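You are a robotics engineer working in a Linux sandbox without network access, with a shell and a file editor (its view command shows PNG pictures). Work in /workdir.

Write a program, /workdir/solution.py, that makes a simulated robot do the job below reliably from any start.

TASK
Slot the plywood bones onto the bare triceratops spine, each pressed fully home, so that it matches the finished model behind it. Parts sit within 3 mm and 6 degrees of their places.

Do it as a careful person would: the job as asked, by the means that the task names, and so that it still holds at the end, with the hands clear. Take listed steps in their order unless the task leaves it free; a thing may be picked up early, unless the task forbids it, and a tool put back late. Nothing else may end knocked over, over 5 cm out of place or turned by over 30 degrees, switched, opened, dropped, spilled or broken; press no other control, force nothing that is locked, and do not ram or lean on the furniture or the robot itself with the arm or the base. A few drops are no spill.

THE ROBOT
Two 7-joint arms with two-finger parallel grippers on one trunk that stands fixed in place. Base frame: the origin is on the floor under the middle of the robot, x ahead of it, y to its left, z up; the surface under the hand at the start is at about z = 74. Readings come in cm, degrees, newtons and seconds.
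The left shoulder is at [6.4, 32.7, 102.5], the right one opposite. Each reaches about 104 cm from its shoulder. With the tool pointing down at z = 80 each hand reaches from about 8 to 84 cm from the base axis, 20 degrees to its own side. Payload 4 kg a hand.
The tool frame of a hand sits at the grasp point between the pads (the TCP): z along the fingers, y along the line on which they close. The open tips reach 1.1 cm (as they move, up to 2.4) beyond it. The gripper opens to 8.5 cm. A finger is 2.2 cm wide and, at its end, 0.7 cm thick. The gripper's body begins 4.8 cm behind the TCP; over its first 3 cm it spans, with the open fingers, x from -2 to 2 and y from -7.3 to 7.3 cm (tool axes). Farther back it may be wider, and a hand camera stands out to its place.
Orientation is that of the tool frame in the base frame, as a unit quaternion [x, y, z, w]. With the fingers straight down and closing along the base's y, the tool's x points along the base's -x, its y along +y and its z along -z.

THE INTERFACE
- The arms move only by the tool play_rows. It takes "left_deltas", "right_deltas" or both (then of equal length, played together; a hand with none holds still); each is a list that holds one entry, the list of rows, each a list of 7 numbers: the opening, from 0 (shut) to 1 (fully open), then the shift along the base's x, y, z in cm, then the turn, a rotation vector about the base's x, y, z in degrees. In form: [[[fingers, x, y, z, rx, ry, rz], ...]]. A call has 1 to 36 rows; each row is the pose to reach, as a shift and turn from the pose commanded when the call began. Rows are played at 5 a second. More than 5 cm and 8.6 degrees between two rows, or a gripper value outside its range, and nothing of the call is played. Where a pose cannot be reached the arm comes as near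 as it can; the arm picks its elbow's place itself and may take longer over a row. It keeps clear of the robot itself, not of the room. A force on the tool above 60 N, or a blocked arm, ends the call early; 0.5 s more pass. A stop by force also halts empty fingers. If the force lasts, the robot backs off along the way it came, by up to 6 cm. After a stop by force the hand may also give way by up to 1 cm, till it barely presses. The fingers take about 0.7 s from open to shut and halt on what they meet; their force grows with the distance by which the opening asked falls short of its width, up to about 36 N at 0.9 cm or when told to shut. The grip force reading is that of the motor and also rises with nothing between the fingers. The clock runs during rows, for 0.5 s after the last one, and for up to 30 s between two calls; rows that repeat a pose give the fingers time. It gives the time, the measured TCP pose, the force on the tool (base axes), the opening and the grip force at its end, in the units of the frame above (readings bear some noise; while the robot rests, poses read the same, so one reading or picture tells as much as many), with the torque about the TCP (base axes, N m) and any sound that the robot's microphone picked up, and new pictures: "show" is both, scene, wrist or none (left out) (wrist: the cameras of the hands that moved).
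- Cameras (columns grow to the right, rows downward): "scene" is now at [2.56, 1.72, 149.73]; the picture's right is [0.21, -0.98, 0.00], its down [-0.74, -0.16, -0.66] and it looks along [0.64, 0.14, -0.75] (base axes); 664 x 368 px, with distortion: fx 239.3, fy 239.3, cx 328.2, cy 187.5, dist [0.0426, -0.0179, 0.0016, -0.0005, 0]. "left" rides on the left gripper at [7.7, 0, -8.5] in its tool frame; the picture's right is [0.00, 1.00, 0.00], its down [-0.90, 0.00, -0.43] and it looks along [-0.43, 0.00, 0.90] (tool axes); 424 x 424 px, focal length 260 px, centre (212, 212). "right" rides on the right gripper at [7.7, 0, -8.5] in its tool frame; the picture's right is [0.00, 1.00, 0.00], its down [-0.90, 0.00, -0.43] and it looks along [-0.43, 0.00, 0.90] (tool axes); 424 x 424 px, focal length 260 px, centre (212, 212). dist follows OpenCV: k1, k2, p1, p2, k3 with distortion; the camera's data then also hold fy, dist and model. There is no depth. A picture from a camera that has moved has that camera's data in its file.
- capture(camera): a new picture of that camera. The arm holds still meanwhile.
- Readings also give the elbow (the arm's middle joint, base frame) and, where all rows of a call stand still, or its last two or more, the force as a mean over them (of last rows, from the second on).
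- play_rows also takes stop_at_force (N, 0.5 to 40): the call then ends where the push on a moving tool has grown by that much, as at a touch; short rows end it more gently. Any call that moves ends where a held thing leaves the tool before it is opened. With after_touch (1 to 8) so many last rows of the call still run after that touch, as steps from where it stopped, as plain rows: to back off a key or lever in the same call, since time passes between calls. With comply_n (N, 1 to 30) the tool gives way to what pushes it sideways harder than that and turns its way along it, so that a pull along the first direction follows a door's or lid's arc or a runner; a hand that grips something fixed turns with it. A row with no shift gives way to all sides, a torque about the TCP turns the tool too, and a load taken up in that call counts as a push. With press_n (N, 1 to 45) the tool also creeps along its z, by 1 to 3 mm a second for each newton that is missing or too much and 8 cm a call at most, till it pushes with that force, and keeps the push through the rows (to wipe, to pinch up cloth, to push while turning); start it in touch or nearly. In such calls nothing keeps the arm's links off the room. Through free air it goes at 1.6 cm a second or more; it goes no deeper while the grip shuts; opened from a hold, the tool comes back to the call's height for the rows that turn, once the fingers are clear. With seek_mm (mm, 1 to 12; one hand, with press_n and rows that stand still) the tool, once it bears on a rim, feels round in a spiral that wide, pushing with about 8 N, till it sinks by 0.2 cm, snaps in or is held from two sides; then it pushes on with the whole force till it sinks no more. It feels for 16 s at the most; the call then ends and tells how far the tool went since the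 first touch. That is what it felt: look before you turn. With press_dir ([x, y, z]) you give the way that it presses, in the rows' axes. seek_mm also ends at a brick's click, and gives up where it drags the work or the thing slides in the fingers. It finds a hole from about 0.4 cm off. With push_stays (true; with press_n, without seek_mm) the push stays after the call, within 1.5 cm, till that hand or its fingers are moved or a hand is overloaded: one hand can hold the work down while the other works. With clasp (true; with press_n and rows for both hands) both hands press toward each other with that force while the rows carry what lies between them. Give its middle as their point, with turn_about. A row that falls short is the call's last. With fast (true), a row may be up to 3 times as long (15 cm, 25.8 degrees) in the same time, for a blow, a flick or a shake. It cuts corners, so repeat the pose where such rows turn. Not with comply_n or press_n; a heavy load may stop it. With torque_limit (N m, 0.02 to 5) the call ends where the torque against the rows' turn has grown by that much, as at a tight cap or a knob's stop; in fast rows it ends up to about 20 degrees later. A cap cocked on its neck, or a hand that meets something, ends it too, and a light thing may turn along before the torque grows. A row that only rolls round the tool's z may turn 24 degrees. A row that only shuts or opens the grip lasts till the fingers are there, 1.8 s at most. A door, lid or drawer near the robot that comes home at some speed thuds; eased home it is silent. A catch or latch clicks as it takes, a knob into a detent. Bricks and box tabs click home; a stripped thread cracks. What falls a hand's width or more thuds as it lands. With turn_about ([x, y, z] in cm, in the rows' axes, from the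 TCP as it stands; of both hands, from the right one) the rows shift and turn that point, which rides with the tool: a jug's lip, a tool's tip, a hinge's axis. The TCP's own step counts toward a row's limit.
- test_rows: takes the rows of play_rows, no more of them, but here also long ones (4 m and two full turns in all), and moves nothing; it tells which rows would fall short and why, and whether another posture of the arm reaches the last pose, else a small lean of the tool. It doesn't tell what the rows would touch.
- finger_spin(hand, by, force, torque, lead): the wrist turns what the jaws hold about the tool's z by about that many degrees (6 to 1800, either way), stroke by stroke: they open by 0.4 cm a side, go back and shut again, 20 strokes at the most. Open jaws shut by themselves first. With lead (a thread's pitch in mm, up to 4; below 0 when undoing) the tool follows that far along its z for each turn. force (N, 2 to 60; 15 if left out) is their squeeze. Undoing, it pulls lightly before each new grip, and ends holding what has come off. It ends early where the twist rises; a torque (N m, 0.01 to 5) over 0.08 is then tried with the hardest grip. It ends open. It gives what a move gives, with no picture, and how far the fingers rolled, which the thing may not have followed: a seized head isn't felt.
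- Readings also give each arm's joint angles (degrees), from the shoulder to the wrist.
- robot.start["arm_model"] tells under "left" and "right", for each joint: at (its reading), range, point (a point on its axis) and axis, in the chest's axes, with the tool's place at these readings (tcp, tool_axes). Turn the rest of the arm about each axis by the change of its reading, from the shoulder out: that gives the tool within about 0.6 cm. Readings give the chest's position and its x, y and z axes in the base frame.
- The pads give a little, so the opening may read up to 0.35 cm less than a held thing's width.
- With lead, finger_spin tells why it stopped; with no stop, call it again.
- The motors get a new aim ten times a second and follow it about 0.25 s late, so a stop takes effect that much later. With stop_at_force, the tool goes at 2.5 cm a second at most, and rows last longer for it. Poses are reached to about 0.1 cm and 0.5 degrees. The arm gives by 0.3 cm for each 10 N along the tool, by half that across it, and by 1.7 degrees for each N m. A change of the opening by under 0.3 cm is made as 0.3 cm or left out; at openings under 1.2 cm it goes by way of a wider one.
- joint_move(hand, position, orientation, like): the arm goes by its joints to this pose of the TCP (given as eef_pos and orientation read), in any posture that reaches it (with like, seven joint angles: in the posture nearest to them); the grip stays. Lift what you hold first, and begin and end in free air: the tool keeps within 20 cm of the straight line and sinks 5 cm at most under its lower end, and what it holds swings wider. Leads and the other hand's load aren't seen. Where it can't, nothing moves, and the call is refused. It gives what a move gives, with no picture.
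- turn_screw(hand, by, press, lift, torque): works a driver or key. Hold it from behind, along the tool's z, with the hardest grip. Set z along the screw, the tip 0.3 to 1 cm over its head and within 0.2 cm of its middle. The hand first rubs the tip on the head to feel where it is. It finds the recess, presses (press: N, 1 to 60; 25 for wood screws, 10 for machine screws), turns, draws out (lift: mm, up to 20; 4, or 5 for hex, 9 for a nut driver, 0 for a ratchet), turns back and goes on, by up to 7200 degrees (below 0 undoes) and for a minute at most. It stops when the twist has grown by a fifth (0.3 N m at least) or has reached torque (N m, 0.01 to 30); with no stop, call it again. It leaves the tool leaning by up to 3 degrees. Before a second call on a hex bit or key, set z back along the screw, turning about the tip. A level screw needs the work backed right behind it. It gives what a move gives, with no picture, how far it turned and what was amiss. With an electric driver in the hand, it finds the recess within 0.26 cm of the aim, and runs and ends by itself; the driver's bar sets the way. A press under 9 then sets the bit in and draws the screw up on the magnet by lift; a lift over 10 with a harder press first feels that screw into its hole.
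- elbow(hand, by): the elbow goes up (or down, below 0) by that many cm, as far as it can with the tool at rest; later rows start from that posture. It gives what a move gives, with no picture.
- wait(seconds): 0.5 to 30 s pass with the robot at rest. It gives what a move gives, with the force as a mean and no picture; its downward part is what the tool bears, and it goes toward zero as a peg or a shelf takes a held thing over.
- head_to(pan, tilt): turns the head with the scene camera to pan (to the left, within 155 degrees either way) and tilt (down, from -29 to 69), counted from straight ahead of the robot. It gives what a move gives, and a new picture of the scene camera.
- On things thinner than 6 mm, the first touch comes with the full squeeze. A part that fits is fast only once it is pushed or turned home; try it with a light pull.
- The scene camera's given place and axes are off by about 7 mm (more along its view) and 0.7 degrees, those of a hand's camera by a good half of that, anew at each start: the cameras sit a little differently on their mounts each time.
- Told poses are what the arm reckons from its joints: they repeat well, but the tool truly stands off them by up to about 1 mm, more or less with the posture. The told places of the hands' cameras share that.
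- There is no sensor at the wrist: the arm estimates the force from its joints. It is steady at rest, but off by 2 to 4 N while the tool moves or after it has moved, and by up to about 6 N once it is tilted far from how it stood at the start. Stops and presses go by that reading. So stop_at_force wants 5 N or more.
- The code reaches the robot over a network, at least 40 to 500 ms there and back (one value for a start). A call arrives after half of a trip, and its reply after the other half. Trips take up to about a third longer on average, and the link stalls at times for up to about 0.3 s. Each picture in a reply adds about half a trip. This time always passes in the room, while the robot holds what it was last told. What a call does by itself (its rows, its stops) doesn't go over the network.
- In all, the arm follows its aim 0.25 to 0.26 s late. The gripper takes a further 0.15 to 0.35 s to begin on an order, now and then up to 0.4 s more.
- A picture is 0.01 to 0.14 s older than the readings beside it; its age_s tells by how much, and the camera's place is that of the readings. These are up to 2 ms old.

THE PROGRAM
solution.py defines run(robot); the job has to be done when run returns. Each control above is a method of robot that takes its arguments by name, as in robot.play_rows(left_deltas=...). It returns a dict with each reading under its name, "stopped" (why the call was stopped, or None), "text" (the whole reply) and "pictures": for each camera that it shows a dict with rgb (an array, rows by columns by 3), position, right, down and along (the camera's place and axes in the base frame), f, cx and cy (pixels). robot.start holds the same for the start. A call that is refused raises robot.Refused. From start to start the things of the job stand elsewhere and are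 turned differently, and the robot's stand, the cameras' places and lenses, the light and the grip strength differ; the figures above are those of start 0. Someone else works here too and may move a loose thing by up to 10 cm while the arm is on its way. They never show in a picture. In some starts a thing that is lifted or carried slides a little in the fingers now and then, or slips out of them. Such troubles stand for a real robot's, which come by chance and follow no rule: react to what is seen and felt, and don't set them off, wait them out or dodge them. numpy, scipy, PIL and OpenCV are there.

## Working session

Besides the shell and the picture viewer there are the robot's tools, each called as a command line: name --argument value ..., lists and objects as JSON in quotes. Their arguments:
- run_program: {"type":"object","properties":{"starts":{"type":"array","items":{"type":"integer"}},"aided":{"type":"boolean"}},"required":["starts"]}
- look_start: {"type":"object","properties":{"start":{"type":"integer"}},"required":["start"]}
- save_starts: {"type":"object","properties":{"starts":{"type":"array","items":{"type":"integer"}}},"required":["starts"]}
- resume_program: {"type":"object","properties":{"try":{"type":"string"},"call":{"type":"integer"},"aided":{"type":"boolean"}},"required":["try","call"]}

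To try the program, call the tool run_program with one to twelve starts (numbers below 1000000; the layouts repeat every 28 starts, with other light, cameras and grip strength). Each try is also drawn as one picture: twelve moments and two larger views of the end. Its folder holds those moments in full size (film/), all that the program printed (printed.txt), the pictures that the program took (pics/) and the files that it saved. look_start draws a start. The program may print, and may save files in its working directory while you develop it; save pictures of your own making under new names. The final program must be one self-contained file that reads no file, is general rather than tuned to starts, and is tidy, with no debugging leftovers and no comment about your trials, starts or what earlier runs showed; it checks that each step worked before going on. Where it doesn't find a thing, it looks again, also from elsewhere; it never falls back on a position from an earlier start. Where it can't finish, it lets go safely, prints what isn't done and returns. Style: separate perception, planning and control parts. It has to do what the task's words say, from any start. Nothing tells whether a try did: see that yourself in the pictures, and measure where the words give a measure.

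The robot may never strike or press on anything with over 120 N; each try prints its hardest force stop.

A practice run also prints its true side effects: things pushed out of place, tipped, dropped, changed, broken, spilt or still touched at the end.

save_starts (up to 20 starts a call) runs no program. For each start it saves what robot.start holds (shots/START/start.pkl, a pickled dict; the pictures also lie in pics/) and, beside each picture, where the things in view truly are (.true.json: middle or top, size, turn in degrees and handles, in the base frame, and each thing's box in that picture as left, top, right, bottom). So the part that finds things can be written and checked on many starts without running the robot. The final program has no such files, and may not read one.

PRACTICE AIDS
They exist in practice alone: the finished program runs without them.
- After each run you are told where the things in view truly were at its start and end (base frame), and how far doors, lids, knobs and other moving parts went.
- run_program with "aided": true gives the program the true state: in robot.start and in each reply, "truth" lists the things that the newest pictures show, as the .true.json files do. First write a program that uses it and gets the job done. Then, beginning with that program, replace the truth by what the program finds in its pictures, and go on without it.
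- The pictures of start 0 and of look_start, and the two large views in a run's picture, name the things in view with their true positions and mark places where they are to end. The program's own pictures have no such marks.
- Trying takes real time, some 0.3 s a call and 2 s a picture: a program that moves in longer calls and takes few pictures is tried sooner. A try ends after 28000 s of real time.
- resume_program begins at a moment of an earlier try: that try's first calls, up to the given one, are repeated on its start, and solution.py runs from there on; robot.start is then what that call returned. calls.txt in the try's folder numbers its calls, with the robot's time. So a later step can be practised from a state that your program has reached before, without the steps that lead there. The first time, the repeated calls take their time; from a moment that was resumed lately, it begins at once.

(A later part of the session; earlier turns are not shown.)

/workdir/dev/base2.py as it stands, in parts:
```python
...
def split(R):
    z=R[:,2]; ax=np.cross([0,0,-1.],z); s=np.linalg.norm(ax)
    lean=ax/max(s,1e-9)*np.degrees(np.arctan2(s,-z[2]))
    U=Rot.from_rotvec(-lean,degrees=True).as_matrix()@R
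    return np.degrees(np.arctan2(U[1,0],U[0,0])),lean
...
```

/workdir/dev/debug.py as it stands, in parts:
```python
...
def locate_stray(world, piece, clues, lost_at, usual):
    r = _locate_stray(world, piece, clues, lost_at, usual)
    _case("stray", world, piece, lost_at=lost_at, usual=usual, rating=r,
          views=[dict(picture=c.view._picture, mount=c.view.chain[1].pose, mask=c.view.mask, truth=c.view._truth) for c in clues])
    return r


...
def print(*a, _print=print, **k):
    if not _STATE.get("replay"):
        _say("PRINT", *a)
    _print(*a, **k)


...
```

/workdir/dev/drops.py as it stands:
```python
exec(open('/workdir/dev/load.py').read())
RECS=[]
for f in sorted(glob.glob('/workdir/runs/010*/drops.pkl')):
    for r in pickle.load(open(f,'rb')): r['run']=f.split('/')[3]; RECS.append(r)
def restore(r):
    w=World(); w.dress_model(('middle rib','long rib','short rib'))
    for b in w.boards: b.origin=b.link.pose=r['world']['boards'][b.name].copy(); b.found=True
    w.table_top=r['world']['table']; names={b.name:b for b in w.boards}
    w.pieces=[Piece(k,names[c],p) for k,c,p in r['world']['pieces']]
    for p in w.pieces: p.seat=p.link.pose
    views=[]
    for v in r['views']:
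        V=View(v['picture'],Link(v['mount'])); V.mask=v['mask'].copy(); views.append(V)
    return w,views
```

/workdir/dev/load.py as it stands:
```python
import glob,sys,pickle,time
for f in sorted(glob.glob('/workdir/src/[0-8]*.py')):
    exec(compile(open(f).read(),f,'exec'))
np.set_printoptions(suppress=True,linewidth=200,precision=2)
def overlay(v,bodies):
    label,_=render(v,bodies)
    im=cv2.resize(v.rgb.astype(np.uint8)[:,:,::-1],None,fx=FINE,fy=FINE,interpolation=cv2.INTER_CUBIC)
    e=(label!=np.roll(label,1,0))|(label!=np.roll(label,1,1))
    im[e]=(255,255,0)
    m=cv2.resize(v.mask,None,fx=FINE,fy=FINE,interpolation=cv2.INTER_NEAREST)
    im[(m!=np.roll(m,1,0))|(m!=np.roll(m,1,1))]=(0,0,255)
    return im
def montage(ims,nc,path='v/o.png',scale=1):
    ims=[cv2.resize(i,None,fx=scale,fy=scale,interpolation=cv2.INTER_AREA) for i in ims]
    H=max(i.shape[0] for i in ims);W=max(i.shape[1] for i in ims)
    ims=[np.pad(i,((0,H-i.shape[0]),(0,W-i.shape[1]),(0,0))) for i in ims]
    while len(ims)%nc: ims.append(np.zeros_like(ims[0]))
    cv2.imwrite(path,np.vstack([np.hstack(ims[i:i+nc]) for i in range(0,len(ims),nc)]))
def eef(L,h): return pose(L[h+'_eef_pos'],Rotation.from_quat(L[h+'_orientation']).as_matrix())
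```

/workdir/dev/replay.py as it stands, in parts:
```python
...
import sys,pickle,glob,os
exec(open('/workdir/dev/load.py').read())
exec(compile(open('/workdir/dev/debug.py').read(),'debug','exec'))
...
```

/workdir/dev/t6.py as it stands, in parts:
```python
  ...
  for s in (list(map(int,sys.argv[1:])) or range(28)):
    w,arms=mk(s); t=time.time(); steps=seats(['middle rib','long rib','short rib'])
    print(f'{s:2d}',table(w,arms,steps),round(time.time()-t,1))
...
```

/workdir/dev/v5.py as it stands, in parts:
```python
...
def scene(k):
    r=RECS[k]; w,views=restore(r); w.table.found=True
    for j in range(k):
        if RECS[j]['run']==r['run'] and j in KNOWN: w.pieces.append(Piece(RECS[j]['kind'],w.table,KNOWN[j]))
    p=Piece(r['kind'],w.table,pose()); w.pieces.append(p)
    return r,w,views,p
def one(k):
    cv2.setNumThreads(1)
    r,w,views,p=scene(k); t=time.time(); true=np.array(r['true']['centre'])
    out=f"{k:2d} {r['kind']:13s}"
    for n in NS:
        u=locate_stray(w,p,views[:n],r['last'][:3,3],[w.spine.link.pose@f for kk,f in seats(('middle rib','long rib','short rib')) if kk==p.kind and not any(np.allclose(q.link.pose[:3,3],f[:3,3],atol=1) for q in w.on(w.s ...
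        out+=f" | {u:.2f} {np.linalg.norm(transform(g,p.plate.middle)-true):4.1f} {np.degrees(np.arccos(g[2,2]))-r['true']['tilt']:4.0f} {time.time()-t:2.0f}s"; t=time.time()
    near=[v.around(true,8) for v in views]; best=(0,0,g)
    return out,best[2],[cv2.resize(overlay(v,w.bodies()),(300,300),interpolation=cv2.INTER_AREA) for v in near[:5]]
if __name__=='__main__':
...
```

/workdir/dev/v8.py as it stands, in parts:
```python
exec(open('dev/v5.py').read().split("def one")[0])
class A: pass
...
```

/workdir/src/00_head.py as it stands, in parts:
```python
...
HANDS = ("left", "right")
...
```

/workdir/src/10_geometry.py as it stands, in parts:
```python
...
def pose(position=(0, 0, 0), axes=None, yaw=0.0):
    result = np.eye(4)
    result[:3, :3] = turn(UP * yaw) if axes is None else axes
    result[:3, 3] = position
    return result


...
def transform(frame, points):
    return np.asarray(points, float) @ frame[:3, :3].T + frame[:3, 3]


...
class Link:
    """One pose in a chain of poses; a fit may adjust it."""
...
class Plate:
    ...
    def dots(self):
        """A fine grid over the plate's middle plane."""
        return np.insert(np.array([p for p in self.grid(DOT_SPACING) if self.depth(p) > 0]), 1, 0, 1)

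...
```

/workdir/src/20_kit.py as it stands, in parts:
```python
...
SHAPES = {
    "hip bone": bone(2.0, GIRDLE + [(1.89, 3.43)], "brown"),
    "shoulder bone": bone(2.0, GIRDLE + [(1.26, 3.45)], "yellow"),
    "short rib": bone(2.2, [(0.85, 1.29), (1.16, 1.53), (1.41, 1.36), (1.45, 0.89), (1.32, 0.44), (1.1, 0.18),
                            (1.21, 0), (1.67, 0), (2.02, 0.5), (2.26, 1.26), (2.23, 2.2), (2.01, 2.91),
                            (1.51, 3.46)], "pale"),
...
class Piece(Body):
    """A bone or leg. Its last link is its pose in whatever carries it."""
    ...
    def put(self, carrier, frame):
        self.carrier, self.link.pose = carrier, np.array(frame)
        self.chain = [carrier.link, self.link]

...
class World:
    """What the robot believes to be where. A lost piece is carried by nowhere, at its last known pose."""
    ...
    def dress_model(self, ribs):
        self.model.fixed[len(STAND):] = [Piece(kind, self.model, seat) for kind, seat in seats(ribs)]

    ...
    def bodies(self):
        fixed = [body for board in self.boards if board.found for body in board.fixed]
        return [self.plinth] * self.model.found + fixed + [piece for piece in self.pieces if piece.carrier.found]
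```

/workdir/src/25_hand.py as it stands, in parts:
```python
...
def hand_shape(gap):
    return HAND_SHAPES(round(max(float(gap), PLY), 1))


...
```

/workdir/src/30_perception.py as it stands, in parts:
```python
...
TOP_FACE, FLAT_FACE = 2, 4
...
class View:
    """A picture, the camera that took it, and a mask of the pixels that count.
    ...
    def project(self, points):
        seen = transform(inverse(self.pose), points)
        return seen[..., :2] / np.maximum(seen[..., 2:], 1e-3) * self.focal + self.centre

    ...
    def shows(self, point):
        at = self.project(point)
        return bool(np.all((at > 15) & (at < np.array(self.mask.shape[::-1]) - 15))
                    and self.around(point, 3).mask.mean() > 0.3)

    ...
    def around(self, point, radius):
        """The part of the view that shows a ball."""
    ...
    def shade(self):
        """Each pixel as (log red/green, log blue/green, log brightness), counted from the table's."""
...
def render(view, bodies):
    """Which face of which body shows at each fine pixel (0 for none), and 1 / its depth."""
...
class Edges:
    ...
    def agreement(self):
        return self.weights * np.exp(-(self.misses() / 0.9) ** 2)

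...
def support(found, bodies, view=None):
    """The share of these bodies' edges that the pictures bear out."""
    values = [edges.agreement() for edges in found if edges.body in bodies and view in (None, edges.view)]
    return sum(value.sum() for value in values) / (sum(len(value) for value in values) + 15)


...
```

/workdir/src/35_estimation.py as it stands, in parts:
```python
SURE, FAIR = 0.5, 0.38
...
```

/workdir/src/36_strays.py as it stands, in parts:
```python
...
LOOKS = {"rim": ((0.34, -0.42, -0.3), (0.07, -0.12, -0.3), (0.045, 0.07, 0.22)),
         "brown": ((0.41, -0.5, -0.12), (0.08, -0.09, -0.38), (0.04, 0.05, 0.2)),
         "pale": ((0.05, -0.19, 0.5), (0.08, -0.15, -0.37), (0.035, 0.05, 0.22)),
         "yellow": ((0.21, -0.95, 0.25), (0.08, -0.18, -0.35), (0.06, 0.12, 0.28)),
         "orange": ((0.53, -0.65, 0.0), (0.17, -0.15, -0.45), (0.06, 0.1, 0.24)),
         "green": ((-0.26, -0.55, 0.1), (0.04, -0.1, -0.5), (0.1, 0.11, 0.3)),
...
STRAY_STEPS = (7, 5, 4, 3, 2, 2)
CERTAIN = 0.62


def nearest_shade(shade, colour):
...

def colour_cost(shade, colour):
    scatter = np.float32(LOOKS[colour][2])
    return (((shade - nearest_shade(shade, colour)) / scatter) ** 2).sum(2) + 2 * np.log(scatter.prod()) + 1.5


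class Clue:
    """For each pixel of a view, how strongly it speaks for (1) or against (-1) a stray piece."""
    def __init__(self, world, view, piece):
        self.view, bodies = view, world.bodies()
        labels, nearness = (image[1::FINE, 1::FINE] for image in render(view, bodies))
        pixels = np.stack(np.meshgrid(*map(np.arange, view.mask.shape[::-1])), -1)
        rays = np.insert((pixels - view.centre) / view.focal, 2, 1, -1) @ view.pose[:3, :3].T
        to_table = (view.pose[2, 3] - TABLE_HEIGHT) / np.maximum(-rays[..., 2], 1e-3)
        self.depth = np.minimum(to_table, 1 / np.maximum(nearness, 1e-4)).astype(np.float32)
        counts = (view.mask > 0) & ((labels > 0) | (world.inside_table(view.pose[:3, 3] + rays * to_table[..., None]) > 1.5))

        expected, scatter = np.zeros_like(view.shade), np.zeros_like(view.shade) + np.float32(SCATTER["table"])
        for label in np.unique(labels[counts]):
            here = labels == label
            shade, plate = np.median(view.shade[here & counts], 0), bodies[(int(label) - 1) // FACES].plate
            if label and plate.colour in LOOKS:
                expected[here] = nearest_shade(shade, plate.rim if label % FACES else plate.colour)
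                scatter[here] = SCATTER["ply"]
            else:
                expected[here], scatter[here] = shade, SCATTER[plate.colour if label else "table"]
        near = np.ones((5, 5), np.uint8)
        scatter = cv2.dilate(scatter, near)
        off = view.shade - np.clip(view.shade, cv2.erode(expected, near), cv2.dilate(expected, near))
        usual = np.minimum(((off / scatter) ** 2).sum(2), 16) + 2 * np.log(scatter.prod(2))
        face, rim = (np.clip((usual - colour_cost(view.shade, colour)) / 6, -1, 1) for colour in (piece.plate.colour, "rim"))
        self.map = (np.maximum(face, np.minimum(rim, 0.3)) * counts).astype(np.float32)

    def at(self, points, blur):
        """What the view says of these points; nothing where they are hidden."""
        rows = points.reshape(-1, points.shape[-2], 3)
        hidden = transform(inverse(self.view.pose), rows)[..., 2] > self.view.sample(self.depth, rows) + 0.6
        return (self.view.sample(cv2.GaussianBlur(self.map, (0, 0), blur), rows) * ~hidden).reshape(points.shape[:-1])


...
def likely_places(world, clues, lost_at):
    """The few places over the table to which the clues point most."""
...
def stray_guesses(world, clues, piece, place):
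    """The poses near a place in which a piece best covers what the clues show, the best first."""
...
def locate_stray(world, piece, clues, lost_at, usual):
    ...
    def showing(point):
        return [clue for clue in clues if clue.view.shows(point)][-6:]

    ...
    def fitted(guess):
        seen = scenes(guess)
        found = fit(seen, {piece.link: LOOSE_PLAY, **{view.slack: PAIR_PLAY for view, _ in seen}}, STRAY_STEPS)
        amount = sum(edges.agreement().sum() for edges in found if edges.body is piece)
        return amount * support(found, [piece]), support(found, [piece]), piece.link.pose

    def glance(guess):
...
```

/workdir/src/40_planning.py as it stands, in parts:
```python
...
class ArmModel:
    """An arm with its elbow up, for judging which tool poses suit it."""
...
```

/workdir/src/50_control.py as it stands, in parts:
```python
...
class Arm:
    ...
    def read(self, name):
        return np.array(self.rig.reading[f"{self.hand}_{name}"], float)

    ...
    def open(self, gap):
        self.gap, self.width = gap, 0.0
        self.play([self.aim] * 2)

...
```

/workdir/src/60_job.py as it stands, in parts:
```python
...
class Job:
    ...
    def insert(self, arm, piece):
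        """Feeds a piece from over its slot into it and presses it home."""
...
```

```bash
cd /workdir && export OMP_NUM_THREADS=1 OPENBLAS_NUM_THREADS=1 && cat > dev/cases.py <<'E'
exec(open('/workdir/dev/load.py').read())
import os
from multiprocessing import Pool
def load_cases(pattern,what):
    out=[]
    for f in sorted(glob.glob(f'/workdir/cases/{pattern}/cases.pkl')+glob.glob(f'/workdir/runs/{pattern}/cases.pkl')):
        for i,c in enumerate(pickle.load(open(f,'rb'))):
            c['run']=f.split('/')[3]; c['i']=i
            if c['what']==what: out.append(c)
    return out
class A: pass
def world_of(c):
    w=World(); w.dress_model(('middle rib','long rib','short rib'))
    for b in w.boards: b.origin=b.link.pose=c['boards'][b.name].copy(); b.found=True
    w.table_top=c['table']; names={b.name:b for b in w.boards+[w.table,w.nowhere]}
    for p,(k,n,f,s) in zip(w.pieces,c['pieces']): p.put(names[n],f); p.seat=s
    views=[]
    for v in c.get('views',[]):
        V=View(v['picture'],Link(v['mount'])); V.mask=v['mask'].copy(); views.append(V)
    return w,w.pieces[c['index']],views
def arms_of(c):
    st=pickle.load(open(f"/workdir/runs/{c['run']}/log.pkl",'rb'))[0]; arms=[]
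    for h in HANDS: a=A(); a.hand=h; a.shape=hand_shape(8.5); a.model=ArmModel(st,h); arms.append(a)
    return arms
def true_of(c,w,p):
    known=[q.middle for q in w.pieces if q is not p and q.kind==p.kind]
    ts=[t for v in c['views'] for t in v['truth'] or [] if t['name'].endswith(p.kind) and all(np.linalg.norm(k-t['centre'])>1 for k in known)]
    return ts[-1] if ts else None
E
cat > dev/w1.py <<'E'
exec(open('dev/cases.py').read())
c=load_cases(sys.argv[1],'stray')[int(sys.argv[2])]
w,p,views=world_of(c); T=true_of(c,w,p); true=np.array(T['centre']); print(T)
clues=[Clue(w,v,p) for v in views]
for pl in likely_places(w,clues,c['lost_at']):
    print('place',pl)
    for s,g in stray_guesses(w,[k for k in clues if k.view.shows(pl)][-6:],p,pl): print('   ',round(s,2),transform(g,p.plate.middle)-true,g[:3,1],g[:3,2])
print(locate_stray(w,p,clues,c['lost_at'],c['usual']),p.middle-true)
ims=[]
for k in clues[-5:]:
    v=k.view.around(true,9); ims.append(cv2.resize(overlay(v,[p]),(300,300),interpolation=cv2.INTER_AREA))
ims+=[ims[0]*0]*(5-len(ims))
for k in clues[-5:]:
    u=copy.copy(k.view); u.rgb=np.dstack([(k.map+1)*127]*3); ims.append(cv2.resize(u.around(true,9).rgb.astype(np.uint8),(300,300)))
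montage(ims,5)
E
python3 dev/w1.py 011_start30 1
```

```text
{'name': 'yellow shoulder bone', 'centre': [68.5, 29.9, 76.1], 'size': [0.6, 9.0, 5.3], 'yaw': 25.0, 'tilt': 90, 'foot_top_z': [75.8, 76.4]}
0.37247894676891563 [-2.54  1.2   0.54]
```

View /workdir/v/o.png

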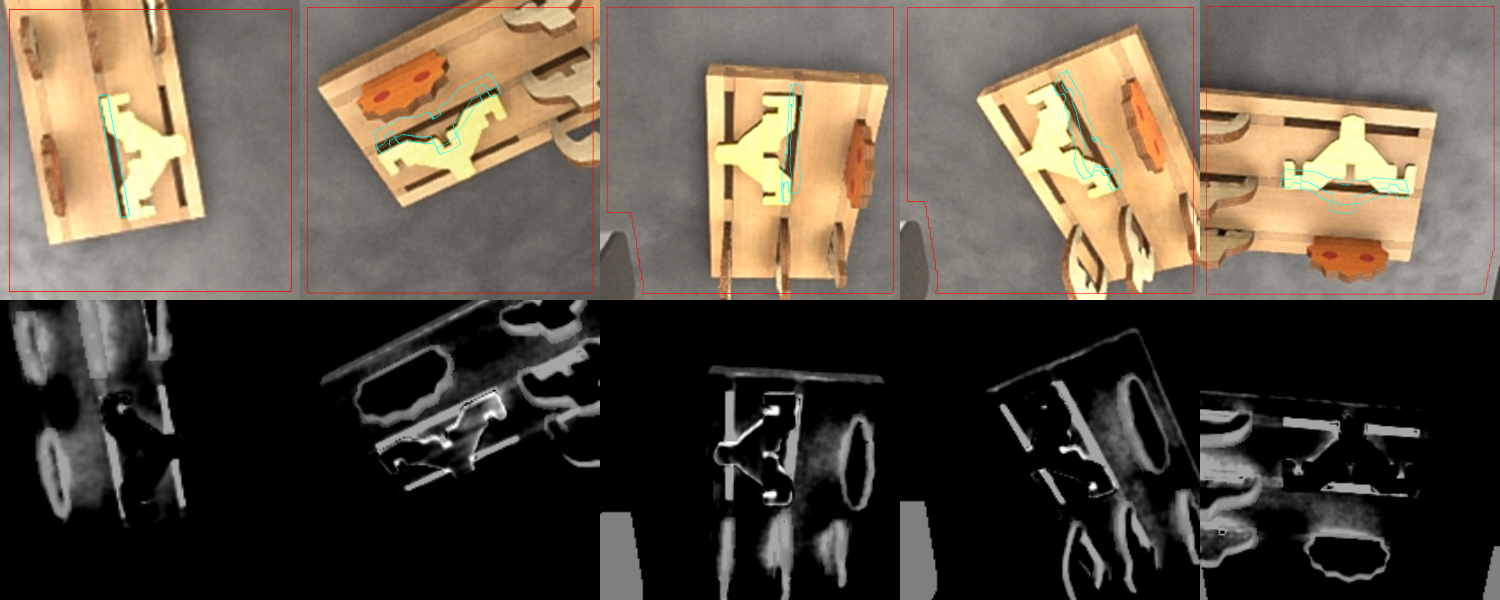

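```bash
cd /workdir && export OMP_NUM_THREADS=1 OPENBLAS_NUM_THREADS=1 && cat > dev/w2.py <<'E'
exec(open('dev/cases.py').read())
c=load_cases(sys.argv[1],'stray')[int(sys.argv[2])]
w,p,views=world_of(c); T=true_of(c,w,p); true=np.array(T['centre'])
for v in views:
    x,y=v.project(true+(0,0,.3)).astype(int)
    print(v.rgb[y-2:y+3,x-2:x+3].reshape(-1,3).mean(0),v.rgb[y-2:y+3,x-2:x+3].reshape(-1,3).std(0),v.shade[y,x],'table',np.median(v.rgb.reshape(-1,3),0),'max',np.quantile(v.rgb.reshape(-1,3),.999,axis=0))
E
python3 dev/w2.py 011_start30 1; cat > dev/w3.py <<'E'
exec(open('dev/drops.py').read())
KNOWN=pickle.load(open('dev/known.pkl','rb'))
for k,g in sorted(KNOWN.items(),key=lambda e:SHAPES[RECS[e[0]]['kind']].colour):
    r=RECS[k]; w,views=restore(r); p=Piece(r['kind'],w.table,g)
    if abs(g[2,1])<.8: continue
    out=[]
    for v in views[:3]:
        lab=render(v,[p]+w.bodies())[0][1::3,1::3]==1+FLAT_FACE
        lab=cv2.erode(lab.astype(np.uint8),np.ones((3,3)))>0
        if lab.sum()>10: out.append(f"{np.median(v.rgb[lab],0).astype(int)} {np.median(v.shade[lab],0)} c{np.median((colour_cost(v.shade,p.plate.colour)-2*np.log(np.prod(LOOKS[p.plate.colour][2])))[lab]):.0f}")
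    print(k,p.plate.colour,*out)
E
python3 dev/w3.py
```

```text
[254.52 254.4  197.44] [0.85 1.02 3.44] [-0.02 -0.21  0.41] table [131. 127. 120.] max [255. 255. 255.]
[247.72 245.64 162.2 ] [2.63 2.45 2.79] [-0.02 -0.36  0.73] table [110. 105.  98.] max [255. 255. 255.]
[254.68 254.48 174.32] [0.84 1.14 4.27] [-0.02 -0.32  0.67] table [131. 127. 120.] max [255. 255. 255.]
[253.6  254.12 190.44] [1.83 1.24 4.33] [-0.03 -0.23  0.64] table [137. 133. 126.] max [255. 255. 255.]
[254.24 254.6  190.56] [1.14 0.75 3.96] [-0.02 -0.25  0.56] table [128. 123. 116.] max [255. 255. 255.]
8 blue [101 158 227] [-0.45  0.37  0.29] c2 [ 89 148 217] [-0.51  0.4   0.42] c2 [102 163 236] [-0.47  0.38  0.32] c2
16 blue [111 171 238] [-0.46  0.36  0.24] c2 [111 177 250] [-0.49  0.38  0.42] c2 [103 163 232] [-0.49  0.39  0.35] c2
20 blue [145 202 248] [-0.35  0.24  0.28] c3 [128 191 246] [-0.42  0.31  0.39] c2 [121 176 225] [-0.4   0.3   0.36] c2
27 blue [ 99 150 205] [-0.41  0.32  0.32] c2 [ 91 144 201] [-0.46  0.34  0.39] c2 [ 97 148 203] [-0.41  0.32  0.24] c2
38 blue [152 217 254] [-0.35  0.17  0.27] c4 [138 214 254] [-0.44  0.2   0.4 ] c5 [141 214 255] [-0.42  0.19  0.23] c4
39 blue [102  99  93] [ 0.03 -0.04 -0.58] c16 [124 194 254] [-0.45  0.3   0.44] c3 [122 192 254] [-0.45  0.3   0.39] c2
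51 blue [136 206 255] [-0.43  0.2   0.26] c4 [124 196 255] [-0.47  0.26  0.42] c4 [123 191 255] [-0.45  0.28  0.34] c3
57 blue [141 206 252] [-0.37  0.25  0.25] c3 [136 207 255] [-0.42  0.26  0.33] c3 [132 199 252] [-0.4   0.28  0.23] c2
33 blue [67 64 57] [ 0.04 -0.05 -0.76] c19 [119 193 254] [-0.49  0.33  0.38] c2 [120 190 255] [-0.46  0.34  0.28] c2
24 brown [197 132  77] [ 0.38 -0.49 -0.02] c2 [187 125  72] [ 0.38 -0.48  0.24] c3 [190 129  77] [ 0.37 -0.47 -0.13] c2
43 brown [203 134  81] [ 0.39 -0.5  -0.12] c2 [198 131  79] [ 0.39 -0.49  0.06] c2 [201 133  80] [ 0.39 -0.49 -0.1 ] c2
0 brown [233 157  91] [ 0.36 -0.47  0.26] c2
5 brown [212 145  89] [ 0.38 -0.48  0.14] c2 [201 137  85] [ 0.38 -0.47  0.27] c3 [203 139  86] [ 0.38 -0.48  0.1 ] c2
54 brown [238 160  93] [ 0.32 -0.43  0.11] c2 [250 163  91] [ 0.34 -0.47  0.17] c2 [242 163  95] [ 0.32 -0.44 -0.07] c3
6 green [156 215 124] [-0.33 -0.53  0.54] c2 [144 202 111] [-0.35 -0.57  0.63] c3 [163 226 129] [-0.33 -0.54  0.53] c2
7 green [185 252 150] [-0.32 -0.5   0.57] c2 [152 212 117] [-0.35 -0.57  0.67] c3 [153 212 121] [-0.34 -0.54  0.49] c2
14 green [132 180  98] [-0.35 -0.57  0.46] c2 [136 184 104] [-0.34 -0.53  0.58] c2 [133 182  99] [-0.35 -0.56  0.63] c3
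15 green [183 245 139] [-0.33 -0.52  0.57] c2 [174 236 131] [-0.34 -0.53  0.74] c2 [195 255 148] [-0.3  -0.5   0.59] c2
19 green [129 174  95] [-0.31 -0.53  0.31] c2 [144 196 105] [-0.33 -0.56  0.5 ] c2 [141 187  99] [-0.32 -0.56  0.32] c2
26 green [148 202 117] [-0.32 -0.53  0.47] c2 [133 185 103] [-0.34 -0.55  0.6 ] c2 [135 184 107] [-0.32 -0.52  0.49] c2
32 green [156 217 117] [-0.33 -0.55  0.42] c2 [161 226 119] [-0.35 -0.57  0.67] c3 [162 227 122] [-0.33 -0.56  0.42] c2
37 green [199 255 160] [-0.24 -0.43  0.34] c2 [185 253 146] [-0.32 -0.51  0.58] c2 [198 255 159] [-0.25 -0.43  0.4 ] c2
44 green [179 252 152] [-0.3  -0.5   0.48] c2 [152 219 124] [-0.33 -0.55  0.68] c3 [152 220 123] [-0.33 -0.56  0.7 ] c3
45 green [169 236 144] [-0.3  -0.49  0.5 ] c2 [173 248 144] [-0.33 -0.53  0.68] c2 [171 244 144] [-0.32 -0.51  0.59] c2
49 green [173 237 136] [-0.33 -0.55  0.39] c2 [162 224 124] [-0.34 -0.58  0.51] c3 [160 220 124] [-0.34 -0.56  0.42] c2
50 green [186 254 148] [-0.32 -0.53  0.45] c2 [185 253 146] [-0.33 -0.54  0.55] c2 [164 226 130] [-0.34 -0.54  0.54] c2
12 orange [254 161  83] [ 0.44 -0.61  0.35] c2 [252 146  66] [ 0.52 -0.71  0.43] c5 [254 150  68] [ 0.49 -0.71  0.45] c5
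30 orange [243 170 100] [ 0.32 -0.47  0.61] c3 [245 162  89] [ 0.37 -0.54  0.6 ] c2 [246 171 100] [ 0.33 -0.48  0.42] c2
9 pale [255 255 254] [ 0.01 -0.02  0.63] c4 [255 255 254] [ 0.01 -0.01  0.78] c3 [237 238 233] [ 0.01 -0.04  0.6 ] c3
11 pale [255 255 254] [ 0.01 -0.02  0.63] c4 [237 237 215] [ 0.01 -0.1   0.93] c3 [255 255 252] [ 0.01 -0.02  0.61] c4
18 pale [231 231 217] [-0.04 -0.04  0.7 ] c2 [206 205 186] [-0.04 -0.07  0.76] c2 [203 204 188] [-0.01 -0.07  0.49] c5
22 pale [255 255 219] [ 0.01 -0.12  0.49] c2 [255 255 223] [ 0.01 -0.09  0.67] c2 [255 255 235] [ 0.02 -0.04  0.54] c4
28 pale [235 237 233] [-0.02  0.02  0.65] c4 [238 238 206] [-0.01 -0.09  0.99] c2 [238 240 223] [-0.03 -0.02  0.91] c2
47 pale [253 249 246] [-0.   -0.02  0.6 ] c4 [255 255 254] [-0.02  0.    0.66] c3 [255 255 255] [-0.02 -0.01  0.47] c5
52 pale [255 254 236] [-0.05 -0.06  0.62] c3 [255 254 232] [-0.06 -0.06  0.81] c2 [249 245 226] [-0.03 -0.07  0.59] c3
```

```bash
cd /workdir && export OMP_NUM_THREADS=1 OPENBLAS_NUM_THREADS=1 && cat > dev/sub.py <<'E'
def sub(path, old, new, count=1):
    path='/workdir/'+path
    s=open(path).read()
    assert s.count(old)>=1, (path, old)
    open(path,'w').write(s.replace(old,new) if count==0 else s.replace(old,new,count))
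E
python3 - <<'E'
exec(open('dev/sub.py').read())
sub('src/36_strays.py','''def colour_cost(shade, colour):
    scatter = np.float32(LOOKS[colour][2])
''','''def unclipped(view, colour):
    """The view's shades, with overexposed channels set as that colour would have them."""
    brightest = np.subtract(*LOOKS[colour][:2], dtype=np.float32)
    tint = np.insert(brightest[:2], 1, 0)
    logs = np.insert(view.shade[..., :2], 1, 0, 2) + view.shade[..., 2:]
    clipped = view.rgb > OVEREXPOSED
    red, green, blue = np.moveaxis(np.where(clipped, (logs - tint).max(2, keepdims=True) + tint, logs), 2, 0)
    return np.dstack([red - green, blue - green, np.where(clipped.any(2), brightest[2], green)])


def colour_cost(view, colour):
    shade, scatter = unclipped(view, colour), np.float32(LOOKS[colour][2])
''')
sub('src/36_strays.py','CERTAIN = 0.62\n','CERTAIN = 0.62\nOVEREXPOSED = 232\n')
sub('src/36_strays.py','''        usual = np.minimum(((off / scatter) ** 2).sum(2), 16) + 2 * np.log(scatter.prod(2))
        face, rim = (np.clip((usual - colour_cost(view.shade, colour)) / 6, -1, 1) for colour in (piece.plate.colour, "rim"))
        self.map = (np.maximum(face, np.minimum(rim, 0.3)) * counts).astype(np.float32)
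''','''        surprise = np.minimum(((off / scatter) ** 2).sum(2), 16)
        face, rim = (np.clip((surprise + 2 * np.log(scatter.prod(2)) - colour_cost(view, colour)) / 6, -1, 1)
                     for colour in (piece.plate.colour, "rim"))
        self.map = (np.maximum(face, np.minimum(np.maximum(rim, surprise / 4 - 3.8), 0.3)) * counts).astype(np.float32)
''')
sub('src/36_strays.py','''        amount = sum(edges.agreement().sum() for edges in found if edges.body is piece)
        return amount * support(found, [piece]), support(found, [piece]), piece.link.pose
''','''        rating, face = support(found, [piece]), transform(piece.pose, piece.plate.dots[::7])
        if seen and rating < SURE:
            rating *= min(1 + 0.6 * np.mean([clue.at(face, 1.0) for clue in showing(transform(guess, piece.plate.middle))]), 1)
        return rating * sum(edges.agreement().sum() for edges in found if edges.body is piece), rating, piece.link.pose
''')
sub('dev/v5.py','''p=Piece(r['kind'],w.table,pose()); w.pieces.append(p)''','''p=Piece(r['kind'],w.table,pose()); w.pieces.append(p)''')
sub('dev/v5.py','''u=locate_stray(w,p,views[:n],''','''p.put(w.nowhere,pose()); u=locate_stray(w,p,[Clue(w,v,p) for v in views[:n]],''')
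sub('dev/v5.py','''overlay(v,w.bodies())''','''overlay(v,w.bodies()+[p])''')
E
python3 dev/w1.py 011_start30 1; cp dev/known.pkl dev/known0.pkl; NS="(3,5)" timeout 570 python3 dev/v5.py > /tmp/v5.txt; cat /tmp/v5.txt
```

```text
{'name': 'yellow shoulder bone', 'centre': [68.5, 29.9, 76.1], 'size': [0.6, 9.0, 5.3], 'yaw': 25.0, 'tilt': 90, 'foot_top_z': [75.8, 76.4]}
place [68. 30. 77.]
    4.66 [-0.1  0.1  0.1] [0. 0. 1.] [ 0.95 -0.31  0.  ]
    3.77 [-0.5   0.33  1.28] [-0.63  0.17  0.76] [ 0.74 -0.19  0.65]
    2.73 [-0.43  0.17  0.09] [ 0.1  -0.11  0.99] [-0.28  0.95  0.13]
    2.66 [-0.59  0.21  0.12] [ 0.1  -0.1   0.99] [-0.78 -0.62  0.02]
place [66.4 35.6 75.4]
    4.63 [-0.08  0.11  0.11] [ 0.01 -0.03  1.  ] [ 0.96 -0.29 -0.02]
    2.81 [-1.1   0.4   0.66] [ 0.21 -0.27  0.94] [-0.46  0.82  0.34]
    2.61 [-1.04  0.56  0.64] [ 0.21 -0.13  0.97] [-0.83 -0.54  0.11]
    2.57 [-1.1   1.15 -0.3 ] [0. 0. 1.] [-0.92 -0.38  0.  ]
    2.55 [-1.09  2.2  -0.3 ] [0. 0. 1.] [-0.97 -0.23  0.  ]
place [64.  26.  74.6]
    4.82 [-0.1  0.1  0.1] [0. 0. 1.] [ 0.95 -0.31  0.  ]
    3.65 [-0.5   0.33  1.28] [-0.63  0.17  0.76] [ 0.74 -0.19  0.65]
    2.84 [-0.53  0.17  0.02] [ 0.09 -0.03  1.  ] [-0.29  0.96  0.06]
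    2.73 [-0.4   0.29 -0.3 ] [0. 0. 1.] [-0.81 -0.59  0.  ]
0.7311094912425697 [-0.1   0.06  0.02]
 0 hip bone      | 0.00 108.0  -90  0s | 0.00 108.0  -90  0s
 1 hind leg      | 0.68  0.1   -1  8s | 0.65  0.1   -1  7s
 2 hind leg      | 0.57  0.1    0  9s | 0.67  0.1    0  9s
 3 middle rib    | 0.79  0.1    1  4s | 0.80  0.1    0  5s
 4 frill         | 0.30  0.5   88 10s | 0.66  0.1    1 14s
 5 hip bone      | 0.62  0.2   -1  5s | 0.64  0.2   -0  6s
 6 hind leg      | 0.85  0.2   -0  8s | 0.84  0.2    0  9s
 7 hind leg      | 0.85  0.1   -0  8s | 0.86  0.0   -0  9s
 8 foreleg       | 0.87  0.1   -1  6s | 0.87  0.1   -1  7s
 9 middle rib    | 0.85  0.1   -1  4s | 0.81  0.1   -1  5s
10 long rib      | 0.23  3.3 -161  7s | 0.17  3.5 -164  9s
11 short rib     | 0.85  0.1    0  3s | 0.82  0.1   -1  4s
12 frill         | 0.43  0.3   -9 13s | 0.63  0.1    2 11s
13 hip bone      | 0.64  0.1   -0  5s | 0.64  0.1    0  6s
14 hind leg      | 0.86  0.1   -0  8s | 0.86  0.1   -0  8s
15 hind leg      | 0.85  0.0   -0  8s | 0.84  0.1   -0  9s
16 foreleg       | 0.85  0.1   -0  7s | 0.82  0.1    0  8s
17 middle rib    | 0.28 21.5   -3  8s | 0.68  0.1   -0  9s
18 long rib      | 0.86  0.2    1  6s | 0.88  0.1   -0  7s
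19 hind leg      | 0.69  0.4    0  9s | 0.69  0.3    0  9s
20 foreleg       | 0.88  0.2    1  6s | 0.86  0.2    0  5s
21 middle rib    | 0.69  0.0    0  3s | 0.72  0.0   -0  4s
22 long rib      | 0.72  0.1   -1  5s | 0.74  0.1   -1  5s
23 short rib     | 0.87  0.2   -1  4s | 0.80  0.2   -0  6s
24 hip bone      | 0.74  0.3   -1  5s | 0.76  0.3   -0  5s
25 hind leg      | 0.70  0.2    0  8s | 0.72  0.2   -0 10s
26 hind leg      | 0.85  0.1   -0  8s | 0.85  0.1   -0  9s
27 foreleg       | 0.85  0.2   -0  6s | 0.86  0.1    0  7s
28 middle rib    | 0.86  0.1   -1  3s | 0.87  0.1   -1  3s
29 foreleg       | 0.65  0.2    0  6s | 0.74  0.2    0  6s
30 frill         | 0.71  0.1    1  6s | 0.67  0.1    0  7s
31 shoulder bone | 0.68  0.2   -0  5s | 0.64  0.3   -0  5s
32 hind leg      | 0.76  0.1   -0  8s | 0.79  0.1   -0  9s
33 foreleg       | 0.82  0.1   -1  6s | 0.87  4.9    0  7s
34 middle rib    | 0.79  0.1    0  4s | 0.78  0.1   -0  3s
35 hip bone      | 0.42  0.1    1  7s | 0.41  0.1    0  8s
36 shoulder bone | 0.71  0.1    0  7s | 0.73  0.1    0  6s
37 hind leg      | 0.85  0.1    1  8s | 0.84  0.1    0  9s
38 foreleg       | 0.83  0.1    0  6s | 0.85  0.1    0  7s
39 foreleg       | 0.86  0.1   -1  6s | 0.83  0.0   -0  5s
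40 long rib      | 0.75  0.1    0  8s | 0.76  0.1    0  7s
41 short rib     | 0.79  0.1   -1  5s | 0.79  0.1    0  5s
42 frill         | 0.19  2.0  107 10s | 0.66  0.1    1 21s
43 hip bone      | 0.68  0.1   -0  5s | 0.68  0.1   -1  6s
44 hind leg      | 0.84  0.0   -0  8s | 0.83  0.0    0  9s
45 hind leg      | 0.86  0.2   -0  8s | 0.85  0.2   -0  9s
46 foreleg       | 0.80  0.2    1  6s | 0.83  0.2    0  8s
47 middle rib    | 0.78  0.1    2  4s | 0.78  0.2   -0  5s
48 frill         | 0.71  0.1    0 10s | 0.73  0.1    0 26s
49 hind leg      | 0.86  0.1   -1  8s | 0.84  0.1   -0  9s
50 hind leg      | 0.88  0.1    1  8s | 0.87  0.1    0  9s
51 foreleg       | 0.87  0.2   -1  7s | 0.84  0.2   -0  7s
52 middle rib    | 0.84  0.1    0  3s | 0.84  0.1   -0  5s
53 long rib      | 0.69  0.1    0  8s | 0.75  0.1    0  6s
54 hip bone      | 0.75  0.1    0  5s | 0.75  0.1    0  6s
55 hind leg      | 0.52  0.1   -0  8s | 0.53  0.1   -0 12s
56 hind leg      | 0.15 15.4    4  6s | 0.21  2.1   -8 13s
57 foreleg       | 0.88  0.2    1  6s | 0.87  0.2   -0  7s
58 long rib      | 0.57  0.1    0  8s | 0.65  0.1    0 13s
59 frill         | 0.64  0.2   -0 16s | 0.58  0.2    0 25s
```

```bash
cd /workdir && export OMP_NUM_THREADS=1 OPENBLAS_NUM_THREADS=1 && cat > dev/w4.py <<'E'
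exec(open('dev/v5.py').read().split("def one")[0])
ims=[]
for k in map(int,sys.argv[1:]):
    r,w,views,p=scene(k); p.put(w.nowhere,KNOWN.get(k,pose())); true=np.array(r['true']['centre'])
    clues=[Clue(w,v,p) for v in views]
    print(k,true,r['last'][:3,3],[v.shows(true) for v in views],list(likely_places(w,clues,r['last'][:3,3])))
    row=[cv2.resize(overlay(c.view.around(true,9),[p]),(260,260),interpolation=cv2.INTER_AREA) for c in clues]
    ims+=row+[row[0]*0]*(5-len(row)); row=[]
    for c in clues:
        u=copy.copy(c.view); u.rgb=np.dstack([(c.map+1)*127]*3); row.append(cv2.resize(u.around(true,9).rgb.astype(np.uint8),(260,260)))
    ims+=row+[row[0]*0]*(5-len(row))
montage(ims,5)
E
python3 dev/w4.py 0 10 56
```

```text
0 [77.1 24.2 74.3] [71.96 17.15 94.16] [True] [array([75.8, 23. , 78.6]), array([75. , 20.6, 84.2]), array([75.8, 27.8, 74.6])]
10 [56.6 -3.7 80.9] [56.85 -3.32 95.76] [True, True, True, True, True] [array([56.6, -2.6, 77.8]), array([80.6, -1. , 81.8]), array([79.8,  6.2, 81.8])]
56 [68.7 -9.8 79.1] [67.15 -2.23 96.36] [True, True, True, True, True] [array([61.8,  1. , 77. ]), array([60.2, 24.2, 77. ]), array([69.8, -9.4, 78.6])]
```

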